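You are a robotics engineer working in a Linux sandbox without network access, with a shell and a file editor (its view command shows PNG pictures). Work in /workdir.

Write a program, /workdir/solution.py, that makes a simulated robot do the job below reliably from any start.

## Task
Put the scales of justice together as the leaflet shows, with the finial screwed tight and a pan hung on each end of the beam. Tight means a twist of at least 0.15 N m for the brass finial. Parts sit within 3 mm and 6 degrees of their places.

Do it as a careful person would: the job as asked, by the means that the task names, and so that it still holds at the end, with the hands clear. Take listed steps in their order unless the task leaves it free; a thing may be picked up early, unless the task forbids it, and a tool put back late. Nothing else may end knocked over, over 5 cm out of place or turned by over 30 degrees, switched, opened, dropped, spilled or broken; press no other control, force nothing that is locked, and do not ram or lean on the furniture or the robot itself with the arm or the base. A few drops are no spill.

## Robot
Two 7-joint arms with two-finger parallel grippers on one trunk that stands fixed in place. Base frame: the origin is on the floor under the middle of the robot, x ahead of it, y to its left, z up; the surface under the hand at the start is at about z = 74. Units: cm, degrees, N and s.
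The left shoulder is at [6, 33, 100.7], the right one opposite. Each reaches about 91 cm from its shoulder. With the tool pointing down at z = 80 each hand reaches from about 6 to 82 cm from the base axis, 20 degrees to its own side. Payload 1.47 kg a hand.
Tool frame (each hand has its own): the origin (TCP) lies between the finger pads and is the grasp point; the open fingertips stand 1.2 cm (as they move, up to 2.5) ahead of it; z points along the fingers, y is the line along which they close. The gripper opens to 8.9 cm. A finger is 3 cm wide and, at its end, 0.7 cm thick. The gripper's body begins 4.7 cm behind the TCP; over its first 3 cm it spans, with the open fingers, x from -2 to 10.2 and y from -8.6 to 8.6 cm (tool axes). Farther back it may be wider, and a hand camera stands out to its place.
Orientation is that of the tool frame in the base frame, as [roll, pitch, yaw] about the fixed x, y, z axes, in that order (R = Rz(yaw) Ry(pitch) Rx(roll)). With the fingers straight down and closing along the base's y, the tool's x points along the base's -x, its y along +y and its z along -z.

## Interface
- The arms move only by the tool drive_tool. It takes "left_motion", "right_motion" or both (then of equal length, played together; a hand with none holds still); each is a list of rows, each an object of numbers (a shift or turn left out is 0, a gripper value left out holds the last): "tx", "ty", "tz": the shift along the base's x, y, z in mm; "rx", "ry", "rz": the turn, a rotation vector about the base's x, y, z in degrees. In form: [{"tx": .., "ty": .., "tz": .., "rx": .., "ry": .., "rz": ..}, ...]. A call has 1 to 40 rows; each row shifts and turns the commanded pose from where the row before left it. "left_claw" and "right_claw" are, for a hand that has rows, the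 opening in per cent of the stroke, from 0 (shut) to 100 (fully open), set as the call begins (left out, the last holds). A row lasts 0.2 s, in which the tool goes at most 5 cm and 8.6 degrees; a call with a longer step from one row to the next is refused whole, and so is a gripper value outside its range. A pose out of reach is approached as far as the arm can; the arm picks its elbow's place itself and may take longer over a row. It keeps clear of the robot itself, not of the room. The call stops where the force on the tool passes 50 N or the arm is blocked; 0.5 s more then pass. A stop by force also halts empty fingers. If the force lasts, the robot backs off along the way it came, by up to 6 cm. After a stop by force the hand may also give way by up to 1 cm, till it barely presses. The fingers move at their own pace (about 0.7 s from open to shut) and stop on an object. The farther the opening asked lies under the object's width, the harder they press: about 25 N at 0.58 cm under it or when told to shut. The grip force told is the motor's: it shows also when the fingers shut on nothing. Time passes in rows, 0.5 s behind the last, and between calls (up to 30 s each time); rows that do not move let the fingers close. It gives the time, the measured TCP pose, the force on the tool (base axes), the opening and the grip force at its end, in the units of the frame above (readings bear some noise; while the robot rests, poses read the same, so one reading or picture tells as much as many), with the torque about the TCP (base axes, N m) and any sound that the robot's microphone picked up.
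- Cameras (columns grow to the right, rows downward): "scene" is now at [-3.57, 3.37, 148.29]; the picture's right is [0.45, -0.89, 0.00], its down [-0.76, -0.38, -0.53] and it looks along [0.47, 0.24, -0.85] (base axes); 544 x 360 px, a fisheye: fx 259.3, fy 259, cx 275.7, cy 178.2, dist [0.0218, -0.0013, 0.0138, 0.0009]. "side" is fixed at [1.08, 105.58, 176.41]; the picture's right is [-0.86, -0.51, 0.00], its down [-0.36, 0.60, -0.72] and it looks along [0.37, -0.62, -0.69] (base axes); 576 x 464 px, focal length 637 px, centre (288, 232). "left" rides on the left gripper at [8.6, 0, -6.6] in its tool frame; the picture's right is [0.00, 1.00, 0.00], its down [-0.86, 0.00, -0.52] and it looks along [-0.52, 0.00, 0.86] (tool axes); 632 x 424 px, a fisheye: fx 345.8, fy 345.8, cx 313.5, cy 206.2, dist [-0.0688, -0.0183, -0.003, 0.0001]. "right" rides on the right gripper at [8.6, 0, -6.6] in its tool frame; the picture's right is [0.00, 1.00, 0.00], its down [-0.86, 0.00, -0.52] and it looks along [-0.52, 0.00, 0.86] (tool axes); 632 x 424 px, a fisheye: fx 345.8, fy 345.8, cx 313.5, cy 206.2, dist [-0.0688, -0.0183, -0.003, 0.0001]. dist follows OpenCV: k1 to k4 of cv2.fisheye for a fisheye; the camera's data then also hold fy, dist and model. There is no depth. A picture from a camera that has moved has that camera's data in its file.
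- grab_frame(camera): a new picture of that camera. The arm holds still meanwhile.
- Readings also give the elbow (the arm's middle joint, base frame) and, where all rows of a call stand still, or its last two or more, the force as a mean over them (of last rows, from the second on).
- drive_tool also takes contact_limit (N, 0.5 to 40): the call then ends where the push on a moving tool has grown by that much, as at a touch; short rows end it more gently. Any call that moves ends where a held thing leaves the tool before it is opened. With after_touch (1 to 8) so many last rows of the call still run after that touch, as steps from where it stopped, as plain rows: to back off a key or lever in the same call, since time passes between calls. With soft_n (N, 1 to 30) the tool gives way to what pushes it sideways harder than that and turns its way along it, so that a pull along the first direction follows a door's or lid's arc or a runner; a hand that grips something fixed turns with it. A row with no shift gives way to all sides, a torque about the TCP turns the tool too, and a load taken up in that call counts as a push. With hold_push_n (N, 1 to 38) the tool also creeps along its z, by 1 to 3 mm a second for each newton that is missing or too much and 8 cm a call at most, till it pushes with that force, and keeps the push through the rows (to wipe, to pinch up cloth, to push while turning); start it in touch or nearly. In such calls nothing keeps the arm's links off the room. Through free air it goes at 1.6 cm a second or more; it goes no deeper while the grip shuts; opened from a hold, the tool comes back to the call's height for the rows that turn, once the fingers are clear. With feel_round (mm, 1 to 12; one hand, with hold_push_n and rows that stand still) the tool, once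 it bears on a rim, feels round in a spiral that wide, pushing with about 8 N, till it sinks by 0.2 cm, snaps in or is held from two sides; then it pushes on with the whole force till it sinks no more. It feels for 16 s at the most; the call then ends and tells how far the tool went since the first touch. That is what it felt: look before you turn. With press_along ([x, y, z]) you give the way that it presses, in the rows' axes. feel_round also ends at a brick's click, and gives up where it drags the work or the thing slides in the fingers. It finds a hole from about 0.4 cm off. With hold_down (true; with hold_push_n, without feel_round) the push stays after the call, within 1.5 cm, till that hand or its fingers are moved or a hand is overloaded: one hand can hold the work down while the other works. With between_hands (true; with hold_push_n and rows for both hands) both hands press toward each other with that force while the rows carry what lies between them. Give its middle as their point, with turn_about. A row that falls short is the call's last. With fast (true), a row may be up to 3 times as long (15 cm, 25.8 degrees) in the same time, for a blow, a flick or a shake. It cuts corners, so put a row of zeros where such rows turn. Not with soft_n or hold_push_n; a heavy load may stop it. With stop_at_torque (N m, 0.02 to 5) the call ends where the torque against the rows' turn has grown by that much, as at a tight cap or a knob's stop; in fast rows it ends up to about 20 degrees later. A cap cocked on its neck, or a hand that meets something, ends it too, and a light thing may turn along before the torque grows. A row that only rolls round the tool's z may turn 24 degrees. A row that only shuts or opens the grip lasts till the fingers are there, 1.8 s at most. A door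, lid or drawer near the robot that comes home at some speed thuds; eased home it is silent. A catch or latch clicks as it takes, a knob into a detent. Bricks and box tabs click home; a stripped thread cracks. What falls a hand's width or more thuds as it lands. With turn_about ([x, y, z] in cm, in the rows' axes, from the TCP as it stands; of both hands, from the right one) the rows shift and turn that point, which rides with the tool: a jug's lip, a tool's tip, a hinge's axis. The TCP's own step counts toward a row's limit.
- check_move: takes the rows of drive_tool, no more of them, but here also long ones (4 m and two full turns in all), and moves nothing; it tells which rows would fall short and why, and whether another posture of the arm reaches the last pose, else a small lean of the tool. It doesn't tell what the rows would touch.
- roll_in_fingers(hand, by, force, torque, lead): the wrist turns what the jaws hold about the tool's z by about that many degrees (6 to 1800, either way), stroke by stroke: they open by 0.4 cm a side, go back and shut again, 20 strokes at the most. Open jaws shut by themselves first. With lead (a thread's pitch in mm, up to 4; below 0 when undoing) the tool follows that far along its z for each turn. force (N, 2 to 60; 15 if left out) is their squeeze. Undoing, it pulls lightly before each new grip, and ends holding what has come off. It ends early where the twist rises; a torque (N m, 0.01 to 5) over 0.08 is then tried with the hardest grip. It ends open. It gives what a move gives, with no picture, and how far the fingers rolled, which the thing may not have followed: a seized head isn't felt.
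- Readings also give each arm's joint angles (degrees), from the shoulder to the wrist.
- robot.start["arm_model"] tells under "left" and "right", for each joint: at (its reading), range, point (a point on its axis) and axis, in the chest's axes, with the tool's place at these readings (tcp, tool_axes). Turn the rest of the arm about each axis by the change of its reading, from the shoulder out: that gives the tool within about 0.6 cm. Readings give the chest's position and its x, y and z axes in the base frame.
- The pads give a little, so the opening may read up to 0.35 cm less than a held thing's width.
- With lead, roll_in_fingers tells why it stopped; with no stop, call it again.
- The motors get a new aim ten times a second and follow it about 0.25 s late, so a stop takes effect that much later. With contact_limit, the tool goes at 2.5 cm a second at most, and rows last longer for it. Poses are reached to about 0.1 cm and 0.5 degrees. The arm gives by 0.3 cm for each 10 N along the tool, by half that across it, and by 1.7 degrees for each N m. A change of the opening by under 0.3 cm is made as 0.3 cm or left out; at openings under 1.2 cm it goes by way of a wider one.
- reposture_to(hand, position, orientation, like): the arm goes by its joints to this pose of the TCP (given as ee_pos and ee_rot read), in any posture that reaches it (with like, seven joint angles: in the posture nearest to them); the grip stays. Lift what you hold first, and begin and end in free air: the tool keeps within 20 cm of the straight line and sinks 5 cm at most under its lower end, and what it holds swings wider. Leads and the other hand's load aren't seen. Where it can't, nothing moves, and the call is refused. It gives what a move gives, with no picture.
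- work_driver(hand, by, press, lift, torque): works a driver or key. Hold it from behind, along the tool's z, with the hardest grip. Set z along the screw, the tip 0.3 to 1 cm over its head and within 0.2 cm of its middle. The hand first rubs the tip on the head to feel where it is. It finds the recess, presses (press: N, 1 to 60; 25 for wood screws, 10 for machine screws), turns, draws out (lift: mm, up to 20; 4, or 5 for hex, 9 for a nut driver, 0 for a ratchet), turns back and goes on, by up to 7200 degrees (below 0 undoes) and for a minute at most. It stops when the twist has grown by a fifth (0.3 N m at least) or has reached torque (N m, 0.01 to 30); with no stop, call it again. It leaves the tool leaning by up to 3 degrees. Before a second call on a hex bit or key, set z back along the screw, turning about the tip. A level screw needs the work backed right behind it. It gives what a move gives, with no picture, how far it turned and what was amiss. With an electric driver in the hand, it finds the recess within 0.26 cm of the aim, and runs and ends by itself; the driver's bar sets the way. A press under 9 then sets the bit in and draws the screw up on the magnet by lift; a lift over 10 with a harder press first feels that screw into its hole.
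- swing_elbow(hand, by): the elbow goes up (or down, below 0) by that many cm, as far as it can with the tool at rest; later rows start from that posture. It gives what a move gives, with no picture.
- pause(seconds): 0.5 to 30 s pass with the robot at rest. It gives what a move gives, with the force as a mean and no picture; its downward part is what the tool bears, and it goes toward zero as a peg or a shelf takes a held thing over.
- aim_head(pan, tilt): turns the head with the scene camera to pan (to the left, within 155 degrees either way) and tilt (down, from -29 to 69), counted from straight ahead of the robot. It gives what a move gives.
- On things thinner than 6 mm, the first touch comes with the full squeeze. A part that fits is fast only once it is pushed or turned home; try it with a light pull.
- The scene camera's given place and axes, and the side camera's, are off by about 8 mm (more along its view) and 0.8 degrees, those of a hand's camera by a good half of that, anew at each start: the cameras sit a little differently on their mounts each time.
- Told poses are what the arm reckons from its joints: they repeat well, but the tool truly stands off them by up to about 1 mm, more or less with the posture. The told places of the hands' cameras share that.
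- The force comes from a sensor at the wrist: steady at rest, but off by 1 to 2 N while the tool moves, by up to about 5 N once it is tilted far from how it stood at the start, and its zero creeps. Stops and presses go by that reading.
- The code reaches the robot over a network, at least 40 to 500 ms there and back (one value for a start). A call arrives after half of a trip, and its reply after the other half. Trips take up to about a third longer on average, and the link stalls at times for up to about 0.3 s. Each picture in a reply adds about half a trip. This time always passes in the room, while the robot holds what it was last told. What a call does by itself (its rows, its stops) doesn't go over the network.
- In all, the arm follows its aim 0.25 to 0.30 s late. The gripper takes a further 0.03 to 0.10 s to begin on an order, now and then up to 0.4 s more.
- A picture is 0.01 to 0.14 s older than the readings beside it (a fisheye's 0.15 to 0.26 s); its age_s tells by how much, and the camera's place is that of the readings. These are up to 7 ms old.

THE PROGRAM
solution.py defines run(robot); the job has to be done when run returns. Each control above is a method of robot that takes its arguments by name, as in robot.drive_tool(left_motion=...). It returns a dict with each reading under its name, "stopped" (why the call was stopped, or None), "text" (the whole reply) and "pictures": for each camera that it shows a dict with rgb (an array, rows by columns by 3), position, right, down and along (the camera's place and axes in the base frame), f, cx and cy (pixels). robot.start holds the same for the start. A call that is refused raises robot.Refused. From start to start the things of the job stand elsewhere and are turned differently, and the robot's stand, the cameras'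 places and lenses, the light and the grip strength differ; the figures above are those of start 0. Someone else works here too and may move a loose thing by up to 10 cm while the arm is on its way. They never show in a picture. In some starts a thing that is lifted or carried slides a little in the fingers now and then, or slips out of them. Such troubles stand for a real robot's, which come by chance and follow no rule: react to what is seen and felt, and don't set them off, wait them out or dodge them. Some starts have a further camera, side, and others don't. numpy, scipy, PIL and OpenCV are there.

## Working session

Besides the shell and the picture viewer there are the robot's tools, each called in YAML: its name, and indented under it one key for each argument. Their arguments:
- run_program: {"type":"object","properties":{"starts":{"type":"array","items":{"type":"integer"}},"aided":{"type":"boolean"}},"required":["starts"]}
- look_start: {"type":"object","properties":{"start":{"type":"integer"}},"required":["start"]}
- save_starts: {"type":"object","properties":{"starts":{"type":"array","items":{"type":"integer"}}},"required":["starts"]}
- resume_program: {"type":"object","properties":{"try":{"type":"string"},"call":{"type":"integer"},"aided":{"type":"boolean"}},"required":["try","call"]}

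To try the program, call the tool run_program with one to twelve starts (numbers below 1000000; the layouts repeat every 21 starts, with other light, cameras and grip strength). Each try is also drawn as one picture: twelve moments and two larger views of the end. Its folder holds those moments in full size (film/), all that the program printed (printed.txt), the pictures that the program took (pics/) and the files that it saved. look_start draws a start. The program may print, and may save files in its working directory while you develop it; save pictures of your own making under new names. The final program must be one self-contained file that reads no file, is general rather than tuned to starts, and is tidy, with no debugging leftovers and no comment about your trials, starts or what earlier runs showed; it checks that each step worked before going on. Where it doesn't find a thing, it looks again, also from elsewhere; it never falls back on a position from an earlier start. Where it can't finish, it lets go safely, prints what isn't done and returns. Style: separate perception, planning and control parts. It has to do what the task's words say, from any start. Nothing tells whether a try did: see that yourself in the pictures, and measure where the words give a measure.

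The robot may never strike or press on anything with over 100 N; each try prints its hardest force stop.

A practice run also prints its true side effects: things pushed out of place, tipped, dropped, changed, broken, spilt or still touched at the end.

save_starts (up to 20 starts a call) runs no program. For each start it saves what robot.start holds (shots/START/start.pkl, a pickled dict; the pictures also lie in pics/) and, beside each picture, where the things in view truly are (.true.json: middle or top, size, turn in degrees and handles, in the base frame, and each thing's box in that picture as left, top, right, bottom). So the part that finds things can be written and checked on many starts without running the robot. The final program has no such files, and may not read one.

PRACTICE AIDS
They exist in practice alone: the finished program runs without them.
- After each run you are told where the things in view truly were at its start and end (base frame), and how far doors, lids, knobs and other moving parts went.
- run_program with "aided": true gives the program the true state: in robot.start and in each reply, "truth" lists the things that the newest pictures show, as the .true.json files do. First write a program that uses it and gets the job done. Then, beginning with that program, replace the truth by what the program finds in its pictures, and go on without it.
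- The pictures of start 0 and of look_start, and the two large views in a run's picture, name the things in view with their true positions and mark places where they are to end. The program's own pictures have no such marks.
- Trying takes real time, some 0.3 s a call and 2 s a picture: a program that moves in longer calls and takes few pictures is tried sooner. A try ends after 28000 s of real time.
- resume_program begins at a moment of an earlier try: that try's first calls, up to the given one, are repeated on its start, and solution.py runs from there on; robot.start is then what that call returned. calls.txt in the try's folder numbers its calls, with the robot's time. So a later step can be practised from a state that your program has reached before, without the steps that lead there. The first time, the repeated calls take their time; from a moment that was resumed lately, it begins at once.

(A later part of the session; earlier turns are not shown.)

run_program:
  starts: [21,23,24,32]
  aided: true

```text
start 21: the program ran to its end; ended at 308 s after 139 calls; force stops 0; side effects: sj beam is still touched; picture: runs/020_start21/film.png
truly, at the start (base frame, cm): marble plinth middle [66.9, 18.4, 82.2], turned -72.0 degrees; reeded column middle [76.3, 30.8, 79.5], turned -131.0 degrees; balance beam middle [46.7, 16.6, 75.2], turned 3.0 degrees; hanging pan middle [59.5, 62.9, 78.3], turned -24.0 degrees; hanging pan middle [54.7, -2.0, 78.3], turned 138.0 degrees; brass finial middle [66.5, 37.7, 75.2], turned 56.0 degrees
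truly, at the end (base frame, cm): marble plinth middle [66.9, 18.4, 82.2], turned -72.0 degrees; reeded column middle [66.9, 18.5, 82.5], turned 176.0 degrees; balance beam middle [67.4, 19.0, 93.6], turned -70.0 degrees; hanging pan middle [59.5, 62.9, 78.3], turned -24.0 degrees; hanging pan middle [54.7, -2.0, 78.3], turned 138.0 degrees; brass finial middle [66.5, 37.7, 75.2], turned 56.0 degrees; leaflet middle [94.8, 17.9, 87.3], turned -77.0 degrees
not found: beam
the column sits 1.0 mm and 0.1 degrees from its place
the fingers did not close on the beam as planned
the beam is not where it was
the beam has left the fingers
the beam did not go home, trying again
the beam cannot be brought to its seat as it is held
there is no place to put the beam down
there is no place to put the beam down
there is no place to put the beam down
Traceback (most recent call last):
<run_path>.Trouble: there is no clear way for the left hand

start 23: the program ran to its end; ended at 1978 s after 678 calls; force stops 0; side effects: sj column is still touched; picture: runs/020_start23/film.png
truly, at the start (base frame, cm): marble plinth middle [47.4, -6.8, 82.2], turned 146.0 degrees; reeded column middle [79.7, 44.4, 79.5], turned 61.0 degrees; balance beam middle [69.8, -5.7, 75.2], turned 145.0 degrees; hanging pan middle [76.9, 32.2, 78.3], turned -74.0 degrees; hanging pan middle [76.3, 19.1, 78.3], turned -119.0 degrees; brass finial middle [48.8, 16.7, 75.2], turned -136.0 degrees
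truly, at the end (base frame, cm): marble plinth middle [48.3, -2.2, 82.2], turned 140.0 degrees; reeded column middle [44.1, 52.0, 102.0], turned 67.0 degrees; balance beam middle [69.8, -5.7, 75.2], turned 145.0 degrees; hanging pan middle [76.9, 32.2, 78.3], turned -74.0 degrees; hanging pan middle [76.3, 19.1, 78.3], turned -119.0 degrees; brass finial middle [48.8, 16.7, 75.2], turned -136.0 degrees
the column did not go home, trying again
the column did not go home, trying again
the column did not go home, trying again
the column did not go home, trying again
the column did not go home, trying again
the column would not go to its seat
the column did not go home, trying again
the column did not go home, trying again
the column did not go home, trying again
the column did not go home, trying again
the column did not go home, trying again
the column would not go to its seat
the column did not go home, trying again
the column did not go home, trying again
the column did not go home, trying again
the column did not go home, trying again
the column would not go to its seat
the column did not go home, trying again
the column did not go home, trying again
the column did not go home, trying again
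the column did not go home, trying again
the column did not go home, trying again
the column would not go to its seat
the column did not go home, trying again
the column did not go home, trying again
the column did not go home, trying again
the column did not go home, trying again
the column did not go home, trying again
the column would not go to its seat
the column did not go home, trying again
the column did not go home, trying again
the column did not go home, trying again
the column did not go home, trying again
the column did not go home, trying again
the column would not go to its seat
the column did not go home, trying again
the column did not go home, trying again
the column did not go home, trying again
the column did not go home, trying again
the column did not go home, trying again
the column would not go to its seat
the column did not go home, trying again
the column did not go home, trying again
the column did not go home, trying again
the column did not go home, trying again
the column did not go home, trying again
the column would not go to its seat
Not done: column, beam, finial, tightening, pan, pan

start 24: the program ran to its end; ended at 527 s after 180 calls; force stops 0; side effects: none; picture: runs/020_start24/film.png
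truly, at the start (base frame, cm): marble plinth middle [50.8, 32.4, 82.2], turned -134.0 degrees; reeded column middle [72.1, 12.8, 79.5], turned -125.0 degrees; balance beam middle [66.4, 0.4, 75.2], turned -41.0 degrees; hanging pan middle [53.4, 11.2, 78.3], turned 86.0 degrees; hanging pan middle [44.3, -15.0, 78.3], turned -26.0 degrees; brass finial middle [77.0, 28.8, 75.2], turned -13.0 degrees
truly, at the end (base frame, cm): marble plinth middle [50.6, 32.5, 82.2], turned -135.0 degrees; reeded column middle [50.6, 32.5, 82.5], turned -80.0 degrees; balance beam middle [50.5, 32.5, 89.2], turned 45.0 degrees; hanging pan middle [44.6, 26.5, 85.8], turned 46.0 degrees; hanging pan middle [56.6, 38.5, 85.8], turned -134.0 degrees; brass finial middle [50.6, 32.5, 90.9], turned -42.0 degrees
the column sits 0.8 mm and 0.0 degrees from its place
the beam sits 0.4 mm and 0.4 degrees from its place
the finial sits 1.0 mm and 0.1 degrees from its place
the finial sits 0.3 mm and 0.0 degrees from its place
the pan sits 1.0 mm and 0.2 degrees from its place
the pan sits 0.5 mm and 0.9 degrees from its place
The scales are put together.

start 32: the program ran to its end; ended at 291 s after 130 calls; force stops 0; side effects: none; picture: runs/020_start32/film.png
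truly, at the start (base frame, cm): marble plinth middle [64.3, 18.4, 82.2], turned 158.0 degrees; reeded column middle [43.7, 28.6, 79.5], turned 103.0 degrees; balance beam middle [63.5, -17.8, 75.2], turned -148.0 degrees; hanging pan middle [73.5, 30.8, 78.3], turned 97.0 degrees; hanging pan middle [79.2, 4.1, 78.3], turned -95.0 degrees; brass finial middle [73.1, 42.7, 75.2], turned 90.0 degrees
truly, at the end (base frame, cm): marble plinth middle [64.3, 18.4, 82.2], turned 158.0 degrees; reeded column middle [64.4, 18.5, 82.5], turned 84.0 degrees; balance beam middle [64.4, 18.5, 89.2], turned 158.0 degrees; hanging pan middle [73.5, 30.8, 78.3], turned 97.0 degrees; hanging pan middle [79.2, 4.1, 78.3], turned -95.0 degrees; brass finial middle [73.1, 42.7, 75.2], turned 90.0 degrees
the column sits 0.7 mm and 0.1 degrees from its place
the fingers did not close on the beam as planned
the beam is not where it was
the beam sits 1.7 mm and 0.5 degrees from its place
the finial is out of reach
the finial is out of reach
the finial is out of reach
the finial is out of reach
the finial is out of reach
the finial is out of reach
Not done: finial, tightening, pan, pan
```

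View /workdir/runs/020_start24/film.png

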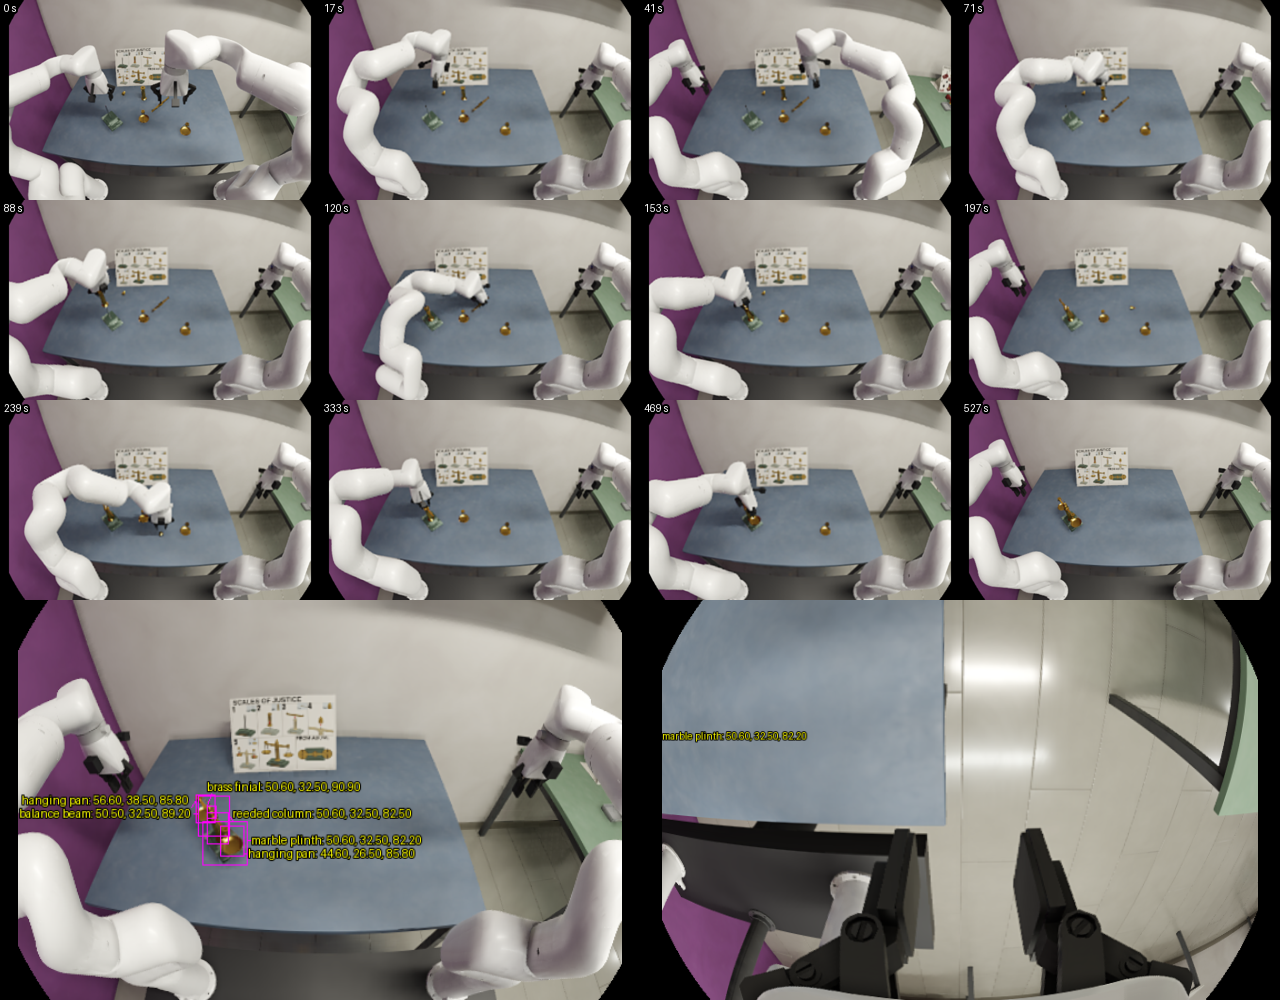

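```bash
cd /workdir; cat > show.sh <<'E'
#!/bin/bash
# usage: show.sh run from to [width]
grep -v "route (" runs/$1/out.txt | sed -e "s/'\(left\|right\)_motion'/\1/; s/left joints allow[^|]*|\?//; s/right joints allow[^|]*|\?//; s/; the commanded pose is now the measured one//; s/'contact_limit'/cl/; s/'\(left\|right\)_claw'/claw/" | sed -n "$2,$3p" | cut -c1-${4:-200}
E
chmod +x show.sh; ./show.sh 020_start21 14 175 190
```

```text
  view 4 call 18
   #19 t=41 drive {right: 13} -> p[58.02, -5.99, 103.02] r[179.9, -11.7, -70.0] F[0.2, 0.0, 0.5] T-0.01 w8.88 J[12, 27, 28, 74, -23, 86, 110] 
  view 5 call 21
   #22 t=49 drive {right: 27} -> p[57.99, -6.03, 103.05] r[179.7, -15.1, 110.1] F[-0.1, -0.4, 0.1] T0.0 w8.88 J[-24, 36, 66, 81, -18, 79, -72] 
  view 6 call 24
  _confirm (0.4s) plinth True [66.91 18.47 74.01] yaw 108.1 lean 0.0 fit 0.83
  _confirm (0.5s) pan True [54.69 -1.88 74.01] yaw 138.3 lean 0.0 fit 0.93
  _confirm (0.3s) column True [76.32 30.84 74.01] yaw 0.0 lean 0.0 fit 0.89
  _confirm (0.4s) pan True [59.49 62.99 74.01] yaw 154.8 lean 0.0 fit 0.91
  _confirm (0.2s) finial True [65.42 36.18 75.23] yaw 55.3 lean 90.0 fit 0.85
  survey (17.6s) plinth [66.91 18.47 74.01] yaw 108.1 lean 0.0; pan [54.69 -1.88 74.01] yaw 138.3 lean 0.0; column [76.32 30.84 74.01] yaw 0.0 lean 0.0; pan [59.49 62.99 74.01] yaw 154.8 lea
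not found: beam
   #25 t=64 drive {right: 18} -> p[44.01, -52.03, 108.04] r[179.9, 0.1, -0.1] F[-0.1, -0.3, 0.3] T0.01 w8.88 J[-65, -13, 34, 109, 7, 82, -33] 
   #26 t=66 repos {'hand': 'right', 'position': [44.0, -52.0, 108.0]} -> p[44.05, -51.99, 108.01] r[179.9, 0.0, 0.0] F[0.0, -0.3, 0.3] T0.01 w8.88 J[-26, -10, 0, 110, 0, 81, -26] 
   #27 t=69 drive {right: 10} -> p[43.97, -26.03, 103.95] r[180.0, -15.0, -20.0] F[0.1, -0.2, 0.4] T0.01 w8.88 J[-14, -31, 24, 136, 6, 60, 26] 
  view 7 call 29
   #30 t=73 drive {right: 9} -> p[64.04, -28.06, 103.01] r[180.0, -25.0, -60.0] F[0.2, -0.1, 0.5] T0.0 w8.88 J[-16, 16, 35, 93, -36, 71, 88] 
  view 8 call 32
   #33 t=79 drive {right: 18} -> p[64.05, 1.94, 103.0] r[-179.8, -25.1, 50.0] F[0.0, -1.0, 0.3] T0.05 w8.88 J[-16, 37, 62, 85, -31, 53, -3] 
  view 9 call 35
   #36 t=83 drive {right: 10} -> p[41.92, -1.99, 103.92] r[-180.0, -10.1, 60.0] F[0.3, -0.8, 0.4] T0.03 w8.88 J[-66, 23, 115, 116, -21, 65, -3] 
  view 10 call 38
   #39 t=89 drive {right: 19} -> p[43.92, -51.97, 108.07] r[-179.9, -0.1, 0.1] F[0.1, -0.1, 0.4] T0.01 w8.88 J[-127, 30, 118, 108, -26, 88, -4] 
   #40 t=93 repos {'hand': 'right', 'position': [44.0, -52.0, 108.0]} -> p[43.99, -51.96, 108.02] r[-179.9, 0.0, 0.0] F[0.1, -0.3, -0.2] T0.01 w8.88 J[-26, -10, -1, 110, 0, 81, -26] 
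   #41 t=95 drive {left: 6} -> p[44.0, 48.02, 103.98] r[179.8, -15.1, 20.1] F[0.3, -0.3, 0.1] T0.02 w8.88 J[-28, -26, 5, 134, 4, 56, -4] 
  view 11 call 43
   #44 t=99 drive {left: 8} -> p[64.01, 49.98, 103.05] r[179.9, -25.1, 60.1] F[0.6, -0.3, -0.1] T0.04 w8.88 J[-25, 13, 17, 98, -28, 57, 63] 
  view 12 call 46
   #47 t=103 drive {left: 12} -> p[61.97, 15.99, 103.01] r[179.8, -30.2, -0.2] F[1.2, -0.5, 0.5] T0.05 w8.88 J[-12, 2, 31, 116, -18, 35, 31] 
  view 13 call 49
   #50 t=108 drive {left: 11} -> p[41.99, 15.98, 103.93] r[179.8, -10.1, -60.2] F[0.2, -0.1, 0.0] T0.0 w8.88 J[-1, -24, 20, 129, 16, 67, -48] 
  view 14 call 52
  _confirm (0.2s) plinth True [66.91 18.47 74.01] yaw 108.3 lean 0.0 fit 0.85
  _confirm (0.3s) pan True [54.71 -1.87 74.01] yaw 139.2 lean 0.0 fit 0.88
  _confirm (0.3s) pan True [59.49 62.99 74.01] yaw -25.4 lean 0.0 fit 0.88
  _confirm (0.2s) beam True [46.69 16.66 73.99] yaw 3.2 lean 0.0 fit 0.89
  _confirm (0.1s) column True [76.3  30.88 74.01] yaw -0.0 lean 0.0 fit 0.89
  _confirm (0.1s) finial True [65.41 36.22 75.23] yaw -125.8 lean 90.0 fit 0.84
  survey (9.9s) plinth [66.91 18.47 74.01] yaw 108.3 lean 0.0; pan [54.71 -1.87 74.01] yaw 139.2 lean 0.0; pan [59.49 62.99 74.01] yaw -25.4 lean 0.0; beam [46.69 16.66 73.99] yaw 3.2 lean 0
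  choose (0.5s) column cost 5.8 left w3.20 tool [75.99 30.97 85.4 ] tilt 25 -> seat [66.91 18.47 77.01] yaw 108.3 lean 0.0
   #53 t=122 drive {left: 1, claw: 51.7} -> p[42.03, 16.0, 103.95] r[179.8, -10.1, -60.1] F[0.4, 0.0, 0.3] T0.0 w4.61 J[-1, -24, 20, 128, 16, 67, -48] 
   #54 t=126 drive {left: 14} -> p[72.7, 31.91, 92.69] r[179.9, -25.0, -14.8] F[0.4, -0.2, 0.9] T0.01 w4.61 J[-8, 25, 9, 100, 6, 32, -20] 
  view 15 call 56
  _confirm (0.0s) column True [76.26 30.82 74.01] yaw -0.0 lean 0.0 fit 0.78
   #57 t=128 drive {left: 1} -> p[73.12, 31.69, 91.78] r[179.9, -25.0, -14.8] F[0.4, -0.2, 0.7] T0.02 w4.61 J[-8, 27, 9, 99, 5, 31, -20] 
   #58 t=132 drive {left: 17, cl: 6.0} -> p[75.94, 30.93, 85.46] r[179.9, -25.0, -14.9] F[0.7, 0.0, 0.4] T0.0 w4.61 J[-6, 37, 8, 93, 4, 26, -19] 
   #59 t=134 drive {left: 1, claw: 0.0} -> p[75.95, 30.93, 85.46] r[179.9, -24.9, -14.8] F[1.2, -0.1, 0.5] T0.0 w3.05 J[-6, 37, 8, 93, 4, 26, -19] 
   #60 t=138 drive {left: 16} -> p[66.75, 18.81, 103.79] r[179.9, -25.0, -71.7] F[0.6, 0.0, -3.7] T-0.05 w3.05 J[-12, 22, 23, 85, 16, 65, -69] 
  view 16 call 62
  locate_held (0.1s) True [66.98 18.52 92.43] yaw 108.0 lean 0.2 in tool [-4.5  -0.04 10.43] fit 0.85
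  _confirm (0.0s) plinth True [66.93 18.45 73.94] yaw 108.4 lean 0.0 fit 0.84
   #63 t=142 drive {left: 6, cl: 6.0} -> p[66.85, 18.77, 102.15] r[179.8, -24.9, -71.1] F[0.5, 0.1, -3.7] T-0.02 w3.05 J[-12, 22, 22, 87, 16, 62, -69] 
  view 17 call 65
  locate_held (0.1s) True [66.95 18.45 90.79] yaw 108.5 lean 0.1 in tool [-4.49 -0.04 10.45] fit 0.72
  _confirm (0.0s) plinth True [66.93 18.4  74.05] yaw 108.0 lean 0.0 fit 0.81
   #66 t=145 drive {left: 1, cl: 6.0} -> p[66.88, 18.75, 102.25] r[179.8, -24.9, -71.6] F[0.6, 0.2, -3.6] T-0.03 w3.05 J[-12, 22, 22, 86, 16, 63, -70] 
  view 18 call 68
  locate_held (0.2s) True [66.96 18.43 90.89] yaw 108.0 lean 0.1 in tool [-4.48 -0.01 10.44] fit 0.82
  _confirm (0.0s) plinth True [66.91 18.37 74.02] yaw 108.1 lean 0.0 fit 0.84
   #69 t=148 drive {left: 1, cl: 6.0} -> p[66.88, 18.76, 102.25] r[179.8, -24.9, -71.6] F[0.6, -0.1, -3.5] T-0.02 w3.05 J[-12, 22, 22, 86, 16, 63, -70] 
   #70 t=156 drive {left: 40, cl: 3.0} -> p[66.81, 18.75, 92.52] r[179.8, -24.9, -71.6] F[0.5, 0.2, -3.7] T-0.03 w3.05 J[-12, 26, 22, 96, 17, 49, -74] 
   #71 t=161 drive {left: 19, cl: 3.0} -> p[66.85, 18.74, 88.49] r[179.8, -24.9, -71.6] F[0.7, 0.3, -2.3] T-0.02 w3.05 J[-12, 29, 22, 99, 17, 44, -76]  stopped in row 19 (left hand): the for
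   #72 t=162 drive {left: 1, claw: 51.7} -> p[66.86, 18.74, 88.51] r[179.9, -24.9, -71.6] F[0.5, 0.2, 0.0] T-0.03 w4.61 J[-12, 29, 22, 99, 17, 44, -76] 
   #73 t=164 drive {left: 8} -> p[65.82, 21.93, 95.7] r[179.8, -24.9, -71.6] F[0.6, -0.1, 0.0] T-0.03 w4.61 J[-16, 22, 22, 97, 18, 54, -77] 
  view 19 call 75
  _confirm (0.0s) plinth True [66.92 18.42 74.09] yaw 108.3 lean 0.0 fit 0.83
  deviation (0.0s) column [-0.   -0.01  0.1 ] yaw 0.0 lean 0.1 fit 0.82
the column sits 1.0 mm and 0.1 degrees from its place
  choose (0.2s) beam cost 6.4 left w1.95 tool [46.69 16.66 77.  ] tilt 15 -> seat [66.92 18.42 88.09] yaw 108.3 lean 0.0
   #76 t=167 drive {left: 1, claw: 37.6} -> p[65.81, 21.91, 95.78] r[179.8, -24.9, -71.6] F[0.4, 0.1, -0.1] T-0.03 w3.29 J[-16, 22, 22, 97, 18, 54, -77] 
   #77 t=171 drive {left: 16} -> p[44.56, 16.51, 84.7] r[180.0, -15.2, 3.3] F[0.9, 0.0, 0.4] T0.01 w3.29 J[-6, -6, 31, 149, -11, 22, 38] 
  view 20 call 79
  _confirm (0.0s) beam True [46.66 16.61 73.99] yaw 3.1 lean 0.0 fit 0.81
   #80 t=174 drive {left: 1} -> p[44.81, 16.52, 83.76] r[179.9, -15.2, 3.3] F[0.5, -0.2, 0.3] T0.01 w3.29 J[-7, -4, 32, 149, -15, 21, 41] 
   #81 t=178 drive {left: 17, cl: 6.0} -> p[46.68, 16.58, 77.03] r[179.9, -15.2, 3.3] F[0.8, -0.3, 0.2] T0.01 w3.29 J[-4, 13, 22, 144, -47, 14, 66] 
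   #82 t=179 drive {left: 1, claw: 0.0} -> p[46.68, 16.59, 77.04] r[179.9, -15.2, 3.3] F[0.8, -0.2, 0.1] T0.01 w0.00 J[-4, 13, 22, 144, -47, 14, 66] 
   #83 t=180 drive {left: 1, claw: 37.6} -> p[46.68, 16.59, 77.04] r[179.9, -15.2, 3.3] F[0.8, -0.3, 0.2] T0.01 w3.29 J[-4, 13, 22, 144, -47, 14, 66] 
   #84 t=183 drive {left: 8} -> p[44.57, 16.55, 84.69] r[179.9, -15.2, 3.3] F[0.4, -0.1, 0.0] T0.0 w3.29 J[-6, -6, 31, 150, -11, 22, 38] 
the fingers did not close on the beam as planned
  choose (0.2s) beam cost 6.4 left w1.95 tool [46.67 16.61 77.  ] tilt 15 -> seat [66.92 18.42 88.09] yaw 108.3 lean 0.0
   #85 t=184 drive {left: 1} -> p[44.61, 16.53, 84.72] r[179.9, -15.2, 3.3] F[0.7, -0.2, 0.1] T0.01 w3.29 J[-6, -6, 31, 149, -11, 22, 38] 
  view 21 call 87
  _confirm (0.0s) beam True [47.55 26.04 73.99] yaw 3.1 lean 0.0 fit 0.89
the beam is not where it was
  choose (0.2s) beam cost 6.5 left w1.95 tool [47.56 26.04 77.  ] tilt 15 -> seat [66.92 18.42 88.09] yaw 108.3 lean 0.0
   #88 t=189 drive {left: 12} -> p[45.47, 25.84, 84.71] r[179.8, -14.8, 3.1] F[0.7, -0.1, 0.3] T0.01 w3.29 J[-8, -9, 20, 154, -1, 20, 16] 
  view 22 call 90
  _confirm (0.0s) beam True [47.57 25.97 73.99] yaw 3.0 lean 0.0 fit 0.77
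   #91 t=192 drive {left: 1} -> p[45.76, 25.9, 83.71] r[179.8, -14.8, 3.1] F[0.8, 0.0, 0.3] T0.01 w3.29 J[-9, -7, 20, 154, -3, 18, 18] 
   #92 t=196 drive {left: 16, cl: 6.0} -> p[47.57, 26.03, 77.06] r[179.8, -14.9, 3.1] F[0.5, -0.1, 0.0] T0.01 w3.29 J[-8, 10, 13, 149, -34, 7, 40] 
   #93 t=197 drive {left: 1, claw: 0.0} -> p[47.56, 26.02, 77.03] r[179.7, -14.9, 3.1] F[0.3, -0.4, 0.2] T0.03 w1.99 J[-8, 10, 13, 150, -34, 7, 40] 
   #94 t=199 drive {left: 18} -> p[48.57, 25.43, 96.02] r[179.4, -14.4, -0.8] F[0.5, -0.3, 0.3] T0.0 w0.00 J[-12, -17, 22, 139, 7, 43, 4]  heard: thud | stopped in row 8 (left hand): the hel
the beam has left the fingers
   #95 t=201 drive {left: 1, claw: 100.0} -> p[48.58, 25.41, 96.04] r[179.4, -14.4, -0.8] F[0.6, -0.1, 0.0] T0.0 w8.88 J[-12, -17, 22, 139, 7, 43, 4] 
   #96 t=203 drive {left: 8} -> p[57.96, 40.09, 102.9] r[-179.9, -35.0, -0.3] F[0.8, -0.2, 0.3] T0.02 w8.88 J[-14, -12, 6, 134, 15, 24, -20] 
  view 23 call 98
   #99 t=209 drive {left: 16} -> p[58.06, 24.01, 103.03] r[179.9, -15.1, 90.2] F[0.6, -0.3, -0.3] T0.03 w8.88 J[0, 13, 19, 91, -19, 82, 112] 
  view 24 call 101
   #102 t=216 drive {left: 27} -> p[58.04, 31.98, 102.96] r[-179.8, -15.1, -90.1] F[0.1, 0.1, -0.3] T0.0 w8.88 J[-34, 10, 32, 97, 10, 75, -96] 
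  view 25 call 104
   #105 t=221 drive {left: 15} -> p[44.0, 51.96, 107.98] r[-179.9, -0.1, -0.2] F[0.4, 0.2, -0.3] T0.0 w8.88 J[-45, -11, 16, 110, 3, 81, -30] 
   #106 t=223 repos {'hand': 'left', 'position': [44.0, 52.0, 108.0]} -> p[44.01, 51.99, 107.99] r[-179.8, -0.1, 0.2] F[0.3, 0.3, -0.2] T0.0 w8.88 J[-27, -11, 1, 110, 0, 81, -26] 
   #107 t=227 drive {right: 17} -> p[57.94, -8.04, 102.99] r[-179.9, -35.0, 0.0] F[-0.3, -1.4, 0.0] T0.13 w8.88 J[-1, 0, 30, 119, -30, 34, 50] 
  view 26 call 109
   #110 t=232 drive {right: 13} -> p[58.04, -6.04, 102.91] r[-179.7, -11.9, -70.1] F[0.1, -0.5, 0.1] T0.01 w8.88 J[11, 26, 29, 75, -24, 86, 111] 
  view 27 call 112
   #113 t=239 drive {right: 27} -> p[58.02, -5.97, 103.0] r[-179.9, -15.1, 110.1] F[0.2, -1.3, -0.1] T0.01 w8.88 J[-24, 36, 66, 80, -18, 79, -71] 
  view 28 call 115
  _confirm (0.3s) plinth True [66.91 18.47 74.01] yaw 108.2 lean 0.0 fit 0.84
  _confirm (0.2s) pan True [54.68 -1.87 74.01] yaw 138.4 lean 0.0 fit 0.92
  _confirm (0.2s) beam True [48.26 21.58 74.98] yaw -167.1 lean 90.0 fit 0.85
  _confirm (0.2s) pan True [59.49 63.01 74.01] yaw 155.2 lean 0.0 fit 0.92
  _confirm (0.1s) finial True [65.43 36.19 75.23] yaw 55.3 lean 90.0 fit 0.85
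  survey (8.0s) plinth [66.91 18.47 74.01] yaw 108.2 lean 0.0; pan [54.68 -1.87 74.01] yaw 138.4 lean 0.0; beam [48.26 21.58 74.98] yaw -167.1 lean 90.0; pan [59.49 63.01 74.01] yaw 155.2 le
  choose (0.9s) beam cost 20.2 left w0.95 tool [51.67 22.84 76.91] tilt 0 -> seat [66.91 18.47 88.01] yaw 108.2 lean 0.0
   #116 t=254 drive {right: 18} -> p[43.97, -52.04, 108.04] r[-180.0, 0.0, -0.1] F[-0.4, -0.9, -0.1] T0.01 w8.88 J[-66, -13, 34, 109, 7, 82, -33] 
   #117 t=256 repos {'hand': 'right', 'position': [44.0, -52.0, 108.0]} -> p[44.03, -52.03, 107.99] r[179.9, 0.0, -0.1] F[-0.2, -0.6, -0.3] T0.01 w8.88 J[-25, -10, -1, 110, 0, 81, -26] 
   #118 t=257 drive {left: 1, claw: 26.4} -> p[44.0, 52.0, 107.99] r[-179.8, -0.1, 0.1] F[0.5, -0.1, -0.1] T0.0 w2.40 J[-27, -11, 1, 110, 0, 81, -26] 
   #119 t=261 drive {left: 15} -> p[51.66, 22.84, 84.93] r[179.9, 0.3, 12.7] F[0.6, 0.1, -0.3] T0.0 w2.40 J[-8, 10, 20, 127, -5, 44, 28] 
  view 29 call 121
  _confirm (0.0s) beam True [48.27 21.58 74.98] yaw -167.2 lean 90.0 fit 0.86
   #122 t=264 drive {left: 1} -> p[51.66, 22.81, 83.93] r[179.9, 0.2, 12.6] F[0.3, 0.0, -0.1] T0.0 w2.40 J[-7, 11, 20, 127, -5, 43, 29] 
   #123 t=268 drive {left: 17, cl: 6.0} -> p[51.73, 22.83, 76.88] r[179.9, 0.2, 12.6] F[0.6, -0.2, -0.2] T0.0 w2.40 J[-5, 20, 17, 129, -11, 32, 33] 
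   #124 t=269 drive {left: 1, claw: 0.0} -> p[51.73, 22.82, 76.9] r[179.9, 0.2, 12.7] F[0.5, -0.1, -0.1] T0.01 w1.01 J[-5, 20, 17, 129, -11, 32, 33] 
   #125 t=275 drive {left: 25} -> p[66.14, 14.43, 92.82] r[-90.0, 0.0, -71.9] F[1.9, -1.1, -1.7] T0.25 w1.01 J[13, 28, 22, 122, -129, 78, 60] 
  view 30 call 127
  locate_held (0.2s) True [66.49 18.03 92.38] yaw -74.1 lean 0.2 in tool [-3.28  0.47  1.44] fit 0.73
  _confirm (0.1s) plinth True [66.85 18.34 74.04] yaw 107.9 lean 0.0 fit 0.81
   #128 t=278 drive {left: 4, cl: 6.0} -> p[66.64, 14.77, 92.85] r[-90.2, -0.2, -69.9] F[1.6, -1.7, -2.0] T0.32 w1.01 J[13, 29, 22, 121, -127, 78, 59] 
   #129 t=280 drive {left: 6, cl: 6.0} -> p[66.62, 14.81, 91.35] r[-90.2, -0.3, -69.9] F[1.9, -1.2, -1.6] T0.27 w1.01 J[13, 31, 21, 120, -128, 79, 60] 
  view 31 call 131
  locate_held (0.2s) True [66.71 18.23 90.85] yaw -71.7 lean 0.4 in tool [-3.19  0.49  1.26] fit 0.73
  _confirm (0.2s) plinth True [66.84 18.31 74.04] yaw 108.0 lean 0.0 fit 0.79
   #132 t=283 drive {left: 1, cl: 6.0} -> p[66.77, 14.86, 91.41] r[-89.7, 0.1, -69.9] F[2.1, -1.2, -1.7] T0.29 w1.01 J[14, 31, 21, 120, -128, 80, 60] 
  view 32 call 134
  locate_held (0.2s) True [66.77 18.31 90.9 ] yaw -71.2 lean 0.3 in tool [-3.23  0.5   1.19] fit 0.73
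  _confirm (0.1s) plinth True [66.85 18.34 74.02] yaw 108.0 lean 0.0 fit 0.80
   #135 t=286 drive {left: 1, cl: 6.0} -> p[66.84, 14.98, 91.33] r[-90.3, 0.0, -70.7] F[1.8, -1.2, -1.9] T0.26 w1.01 J[13, 31, 21, 121, -129, 78, 60] 
   #136 t=288 drive {left: 15, cl: 3.0} -> p[66.87, 14.93, 90.94] r[-90.3, 0.0, -70.7] F[1.7, -1.1, -0.5] T0.27 w1.01 J[13, 32, 21, 120, -129, 79, 60]  stopped in row 6 (left hand): the forc
   #137 t=305 drive {left: 1, 'hold_push_n': 4, 'feel_round': 4, 'press_along': [0, 0, -1]} -> p[66.63, 14.82, 90.91] r[-89.9, 0.3, -71.9] F[0.3, -1.7, 3.2] T0.3 w1.01 J[14, 31, 20, 121, -13
the beam did not go home, trying again
   #138 t=306 drive {left: 1} -> p[66.65, 14.88, 91.75] r[-90.1, 0.2, -70.9] F[1.7, -1.2, -1.9] T0.25 w1.01 J[14, 30, 20, 121, -129, 78, 60] 
   #139 t=308 drive {left: 4} -> p[66.88, 14.92, 92.87] r[-90.1, 0.1, -69.9] F[1.7, -1.1, -1.8] T0.24 w1.01 J[14, 29, 20, 120, -127, 77, 59] 
the beam cannot be brought to its seat as it is held
there is no place to put the beam down
there is no place to put the beam down
there is no place to put the beam down
Traceback (most recent call last):
  File "solution.py", line 1912, in run
    try: Job(robot).work()
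         ~~~~~~~~~~~~~~~^^
  File "solution.py", line 1855, in work
    self.park()
    ~~~~~~~~~^^
  File "solution.py", line 1568, in park
    self.travel(PARKS[self.hand])
    ~~~~~~~~~~~^^^^^^^^^^^^^^^^^^
  File "solution.py", line 1585, in travel
    raise Trouble(f"there is no clear way for the {self.hand} hand")
<run_path>.Trouble: there is no clear way for the left hand
```

```bash
cd /workdir && ./show.sh 020_start23 18 105 260; grep -n "stopped in row 8" runs/020_start21/out.txt | cut -c150-600
```

```text
  view 6 call 24
  _confirm (0.3s) plinth True [47.28 -6.86 73.98] yaw 145.7 lean 0.0 fit 0.79
  _confirm (0.6s) pan True [76.32 19.15 73.98] yaw 61.4 lean 0.0 fit 0.92
  _confirm (0.5s) pan True [76.92 32.22 73.98] yaw 106.1 lean 0.0 fit 0.92
  _confirm (0.4s) beam True [69.77 -5.8  73.96] yaw 145.5 lean 0.0 fit 0.86
  _confirm (0.2s) column True [79.72 44.42 73.98] yaw 0.0 lean 0.0 fit 0.87
  _confirm (0.2s) finial True [50.11 18.04 75.2 ] yaw -135.6 lean 90.0 fit 0.78
  survey (12.1s) plinth [47.28 -6.86 73.98] yaw 145.7 lean 0.0; pan [76.32 19.15 73.98] yaw 61.4 lean 0.0; pan [76.92 32.22 73.98] yaw 106.1 lean 0.0; beam [69.77 -5.8  73.96] yaw 145.5 lean 0.0; column [79.72 44.42 73.98] yaw 0.0 lean 0.0; finial [50.11 18.04
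  choose (1.6s) column cost 5.8 left w3.20 tool [79.4  44.42 85.37] tilt 25 -> seat [47.28 -6.86 76.98] yaw 145.7 lean 0.0
   #25 t=62 drive {right: 18} -> p[44.02, -52.08, 107.95] r[180.0, -0.2, -0.1] F[0.1, 0.4, 0.4] T-0.02 w8.88 J[-66, -13, 34, 110, 8, 81, -33] 
   #26 t=64 repos {'hand': 'right', 'position': [44.0, -52.0, 108.0]} -> p[44.01, -51.98, 108.0] r[179.8, -0.1, 0.0] F[0.1, 0.0, 0.3] T0.0 w8.88 J[-26, -11, 0, 110, 0, 81, -26] 
   #27 t=65 drive {left: 1, claw: 51.7} -> p[43.99, 51.98, 107.99] r[-179.9, -0.1, -0.1] F[-0.3, 0.3, -0.2] T0.0 w4.59 J[-27, -11, 0, 110, 0, 81, -27] 
   #28 t=68 drive {left: 14} -> p[76.03, 44.47, 92.63] r[-180.0, -24.8, 0.2] F[0.5, 0.5, 0.5] T-0.02 w4.59 J[-15, 33, 6, 87, 2, 35, -12] 
  view 7 call 30
  _confirm (0.0s) column True [79.63 44.38 73.98] yaw 0.0 lean 0.0 fit 0.79
   #31 t=70 drive {left: 1} -> p[76.37, 44.41, 91.76] r[-180.0, -24.9, 0.1] F[0.1, 0.4, 0.6] T-0.02 w4.59 J[-14, 34, 6, 87, 2, 35, -12] 
   #32 t=74 drive {left: 17, cl: 6.0} -> p[79.37, 44.41, 85.41] r[-180.0, -24.8, 0.1] F[0.1, 0.4, 0.5] T-0.02 w4.59 J[-13, 45, 5, 79, 1, 31, -11] 
   #33 t=76 drive {left: 1, claw: 0.0} -> p[79.38, 44.38, 85.42] r[-180.0, -24.8, 0.1] F[0.5, 0.0, 0.4] T-0.05 w3.13 J[-13, 45, 5, 79, 1, 31, -11] 
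   #34 t=81 drive {left: 25} -> p[46.97, -6.76, 103.76] r[-179.8, -24.9, -19.4] F[0.1, 0.3, -3.6] T-0.03 w3.05 J[25, 2, 23, 111, -18, 46, 38] 
  view 8 call 36
  locate_held (0.1s) True [47.32 -6.76 92.55] yaw 160.6 lean 0.2 in tool [-4.47 -0.04 10.32] fit 0.78
  _confirm (0.0s) plinth True [47.37 -6.73 73.87] yaw 145.6 lean 0.0 fit 0.88
   #37 t=84 drive {left: 1, cl: 6.0} -> p[47.18, -6.64, 103.5] r[179.5, -24.8, -19.1] F[0.1, 1.0, -3.4] T-0.05 w3.05 J[25, 2, 23, 111, -17, 46, 38] 
   #38 t=86 drive {left: 6, cl: 6.0} -> p[47.17, -6.65, 101.95] r[179.7, -24.8, -19.2] F[-0.1, 0.6, -3.4] T-0.03 w3.05 J[25, 3, 23, 113, -18, 44, 39] 
  view 9 call 40
  locate_held (0.1s) True [47.44 -6.76 90.76] yaw 160.6 lean 0.2 in tool [-4.45 -0.04 10.32] fit 0.81
  _confirm (0.0s) plinth True [47.38 -6.71 73.78] yaw 145.4 lean 0.0 fit 0.84
   #41 t=88 drive {left: 1, cl: 6.0} -> p[47.08, -6.62, 101.87] r[179.7, -24.8, -19.2] F[-0.1, 0.6, -3.5] T-0.03 w3.05 J[25, 3, 23, 113, -18, 43, 39] 
  view 10 call 43
  locate_held (0.1s) True [47.32 -6.72 90.63] yaw 160.6 lean 0.2 in tool [-4.49 -0.03 10.31] fit 0.80
  _confirm (0.0s) plinth True [47.37 -6.74 73.68] yaw 145.4 lean 0.0 fit 0.79
   #44 t=90 drive {left: 1, cl: 6.0} -> p[47.14, -6.69, 101.75] r[179.7, -24.8, -19.2] F[-0.1, 0.4, -3.7] T-0.03 w3.05 J[25, 3, 23, 113, -18, 43, 39] 
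  view 11 call 46
  locate_held (0.1s) True [47.39 -6.74 90.55] yaw 160.6 lean 0.2 in tool [-4.49 -0.04 10.31] fit 0.82
  _confirm (0.0s) plinth True [47.36 -6.72 73.67] yaw 145.4 lean 0.0 fit 0.81
   #47 t=92 drive {left: 1, cl: 6.0} -> p[47.19, -6.64, 101.77] r[179.7, -24.7, -19.7] F[-0.1, 0.5, -3.6] T-0.03 w3.05 J[25, 3, 23, 113, -18, 43, 38] 
   #48 t=101 drive {left: 40, cl: 3.0} -> p[47.18, -6.65, 92.05] r[179.7, -24.7, -19.7] F[0.0, 0.3, -3.5] T-0.02 w3.00 J[26, 10, 20, 121, -29, 30, 48] 
   #49 t=105 drive {left: 19, cl: 3.0} -> p[47.15, -6.71, 88.42] r[179.7, -24.8, -19.7] F[0.1, 0.4, -2.2] T-0.03 w3.00 J[28, 14, 18, 122, -35, 25, 54]  stopped in row 17 (left hand): the force on the tool changed by as much as was asked; the commanded pose now
   #50 t=111 drive {left: 1, 'hold_push_n': 4, 'feel_round': 4, 'press_along': [0, 0, -1]} -> p[47.05, -6.66, 88.39] r[179.8, -25.7, -19.7] F[0.8, 0.0, -2.2] T-0.04 w3.00 J[28, 14, 18, 123, -36, 24, 55]  the left tool went since the first touch: [-0.08, -0.01,
the column did not go home, trying again
   #51 t=115 drive {left: 16} -> p[47.05, -6.66, 102.26] r[179.8, -25.5, -19.7] F[-0.1, 0.0, -3.3] T0.0 w3.00 J[26, 2, 22, 114, -18, 43, 39] 
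   #52 t=116 drive {left: 4} -> p[47.14, -6.66, 103.3] r[179.8, -24.7, -19.7] F[0.0, 0.1, -3.4] T0.0 w3.00 J[26, 2, 22, 111, -17, 45, 37] 
   #53 t=117 drive {left: 1} -> p[47.06, -6.67, 103.31] r[179.9, -24.7, -19.3] F[-0.2, 0.2, -3.3] T-0.01 w3.00 J[26, 2, 22, 111, -17, 46, 38] 
  view 12 call 55
  locate_held (0.1s) True [47.3  -6.71 92.08] yaw 160.6 lean 0.1 in tool [-4.49 -0.04 10.32] fit 0.82
  _confirm (0.0s) plinth True [47.36 -6.71 73.7 ] yaw 145.6 lean 0.0 fit 0.81
   #56 t=121 drive {left: 6, cl: 6.0} -> p[47.11, -6.62, 101.76] r[179.9, -24.7, -19.2] F[0.0, 0.3, -3.0] T-0.02 w3.00 J[26, 3, 22, 113, -18, 43, 39] 
  view 13 call 58
  locate_held (0.2s) True [47.33 -6.67 90.53] yaw 160.6 lean 0.1 in tool [-4.49 -0.04 10.31] fit 0.81
  _confirm (0.0s) plinth True [47.39 -6.72 73.69] yaw 145.5 lean 0.0 fit 0.78
   #59 t=123 drive {left: 1, cl: 6.0} -> p[47.11, -6.62, 101.78] r[179.9, -24.7, -19.2] F[0.1, 0.3, -3.2] T-0.03 w3.00 J[26, 3, 22, 113, -18, 43, 39] 
   #60 t=132 drive {left: 40, cl: 3.0} -> p[47.09, -6.65, 92.0] r[179.9, -24.7, -19.2] F[-0.2, 0.5, -3.1] T-0.03 w3.00 J[27, 10, 20, 121, -29, 30, 49] 
   #61 t=136 drive {left: 19, cl: 3.0} -> p[47.1, -6.66, 88.42] r[179.9, -24.7, -19.2] F[-0.3, 0.7, -1.5] T-0.01 w3.00 J[28, 14, 18, 122, -35, 26, 54]  stopped in row 17 (left hand): the force on the tool changed by as much as was asked; the commanded pose now
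   #62 t=153 drive {left: 1, 'hold_push_n': 4, 'feel_round': 4, 'press_along': [0, 0, -1]} -> p[47.1, -6.37, 88.39] r[179.8, -24.9, -20.0] F[2.2, -5.1, -0.9] T-0.01 w3.00 J[28, 14, 18, 123, -34, 25, 53]  the left tool went since the first touch: [0.01, 0.31, 0
the column did not go home, trying again
   #63 t=157 drive {left: 16} -> p[47.12, -6.22, 102.23] r[179.9, -24.8, -20.0] F[-0.2, 0.4, -3.1] T-0.02 w3.00 J[25, 2, 22, 114, -17, 43, 37] 
   #64 t=158 drive {left: 4} -> p[47.12, -6.52, 103.21] r[179.9, -24.7, -19.5] F[-0.2, 0.3, -3.1] T-0.02 w3.00 J[26, 2, 22, 112, -17, 45, 38] 
   #65 t=159 drive {left: 1} -> p[47.14, -6.55, 103.31] r[179.9, -24.7, -19.5] F[-0.1, 0.3, -3.1] T-0.02 w3.00 J[26, 2, 22, 112, -17, 46, 38] 
  view 14 call 67
  locate_held (0.2s) True [47.45 -6.7  92.05] yaw 160.7 lean 0.4 in tool [-4.39  0.02 10.37] fit 0.83
  _confirm (0.0s) plinth True [47.3  -6.37 73.76] yaw 147.3 lean 0.0 fit 0.85
   #68 t=161 drive {left: 1, cl: 6.0} -> p[47.06, -6.22, 103.36] r[-179.6, -24.4, -18.2] F[0.0, 0.4, -3.1] T-0.04 w3.00 J[26, 2, 22, 111, -18, 47, 39] 
   #69 t=163 drive {left: 6, cl: 6.0} -> p[47.03, -6.24, 101.79] r[-179.7, -24.4, -18.1] F[-0.2, 0.5, -3.3] T-0.02 w3.00 J[26, 3, 22, 113, -19, 44, 40] 
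  view 15 call 71
  locate_held (0.1s) True [47.32 -6.29 90.53] yaw 162.3 lean 0.1 in tool [-4.4   0.02 10.38] fit 0.82
  _confirm (0.0s) plinth True [47.32 -6.35 73.73] yaw 147.2 lean 0.0 fit 0.85
   #72 t=165 drive {left: 1, cl: 6.0} -> p[47.03, -6.24, 101.8] r[-179.7, -24.4, -18.1] F[-0.2, 0.4, -3.2] T-0.02 w3.00 J[26, 3, 22, 113, -19, 44, 40] 
   #73 t=174 drive {left: 40, cl: 3.0} -> p[46.98, -6.3, 92.09] r[-179.6, -24.4, -18.1] F[-0.3, 0.2, -2.9] T0.0 w3.00 J[27, 10, 20, 121, -29, 31, 50] 
   #74 t=178 drive {left: 19, cl: 3.0} -> p[47.06, -6.31, 88.42] r[-179.7, -24.4, -18.1] F[-0.1, 0.4, -2.2] T-0.03 w3.00 J[28, 14, 18, 122, -35, 27, 56]  stopped in row 17 (left hand): the force on the tool changed by as much as was asked; the commanded pose n
   #75 t=183 drive {left: 1, 'hold_push_n': 4, 'feel_round': 4, 'press_along': [0, 0, -1]} -> p[46.94, -6.27, 88.41] r[-179.8, -24.9, -18.1] F[2.3, -2.8, -2.6] T-0.01 w3.00 J[28, 14, 17, 123, -36, 26, 56]  the left tool went since the first touch: [-0.1, 0.0, 
the column did not go home, trying again
   #76 t=187 drive {left: 16} -> p[46.92, -6.24, 102.43] r[-179.8, -24.9, -18.1] F[-0.1, 0.4, -3.3] T-0.02 w3.00 J[26, 2, 21, 113, -18, 44, 40] 
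   #77 t=188 drive {left: 4} -> p[47.0, -6.24, 103.4] r[-179.7, -24.5, -18.3] F[-0.1, 0.4, -3.1] T-0.02 w3.00 J[26, 2, 21, 111, -18, 47, 39] 
   #78 t=189 drive {left: 1} -> p[47.0, -6.23, 103.41] r[-179.7, -24.5, -18.3] F[-0.1, 0.5, -3.0] T-0.03 w3.00 J[26, 2, 21, 111, -18, 47, 39] 
  view 16 call 80
  locate_held (0.1s) True [47.38 -6.33 92.16] yaw 162.2 lean 0.6 in tool [-4.31  0.03 10.39] fit 0.81
  _confirm (0.0s) plinth True [47.28 -6.33 73.72] yaw 147.1 lean 0.0 fit 0.81
   #81 t=192 drive {left: 6, cl: 6.0} -> p[47.01, -6.29, 101.88] r[-179.6, -23.8, -18.3] F[-0.1, 0.1, -3.1] T0.0 w3.00 J[26, 3, 21, 112, -18, 45, 40] 
  view 17 call 83
  locate_held (0.1s) True [47.26 -6.31 90.59] yaw 162.2 lean 0.1 in tool [-4.32  0.03 10.38] fit 0.78
  _confirm (0.0s) plinth True [47.3  -6.34 73.73] yaw 147.4 lean 0.0 fit 0.84
   #84 t=194 drive {left: 1, cl: 6.0} -> p[47.03, -6.28, 101.84] r[-179.6, -23.8, -18.3] F[-0.1, 0.3, -3.2] T-0.01 w3.00 J[26, 3, 21, 112, -18, 45, 40] 
   #85 t=203 drive {left: 40, cl: 3.0} -> p[47.07, -6.29, 92.08] r[-179.6, -23.8, -18.3] F[-0.1, 0.3, -2.9] T-0.01 w3.00 J[27, 10, 19, 120, -28, 32, 49] 
   #86 t=207 drive {left: 19, cl: 3.0} -> p[47.1, -6.27, 88.42] r[-179.6, -23.8, -18.3] F[-0.1, 0.5, -1.8] T-0.02 w3.00 J[28, 14, 17, 122, -34, 28, 54]  stopped in row 17 (left hand): the force on the tool changed by as much as was asked; the commanded pose no
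   #87 t=212 drive {left: 1, 'hold_push_n': 4, 'feel_round': 4, 'press_along': [0, 0, -1]} -> p[46.96, -6.21, 88.44] r[-179.7, -24.2, -18.0] F[2.8, -1.3, -2.6] T-0.05 w3.00 J[29, 14, 17, 122, -34, 27, 55]  the left tool went since the first touch: [-0.12, 0.04
the column did not go home, trying again
   #88 t=216 drive {left: 16} -> p[46.89, -6.2, 102.32] r[-179.7, -24.2, -18.0] F[-0.1, 0.4, -3.4] T-0.03 w3.00 J[27, 2, 21, 112, -18, 45, 40] 
   #89 t=217 drive {left: 4} -> p[47.04, -6.31, 103.34] r[-179.7, -24.2, -18.0] F[-0.3, 0.1, -3.0] T0.0 w3.00 J[27, 2, 21, 111, -18, 47, 39] 
] left joints allow a turn about the tool's z of: [190.0, -210.0] | heard: thud | stopped in row 8 (left hand): the held thing left the tool; the commanded pose is now the measured one
```

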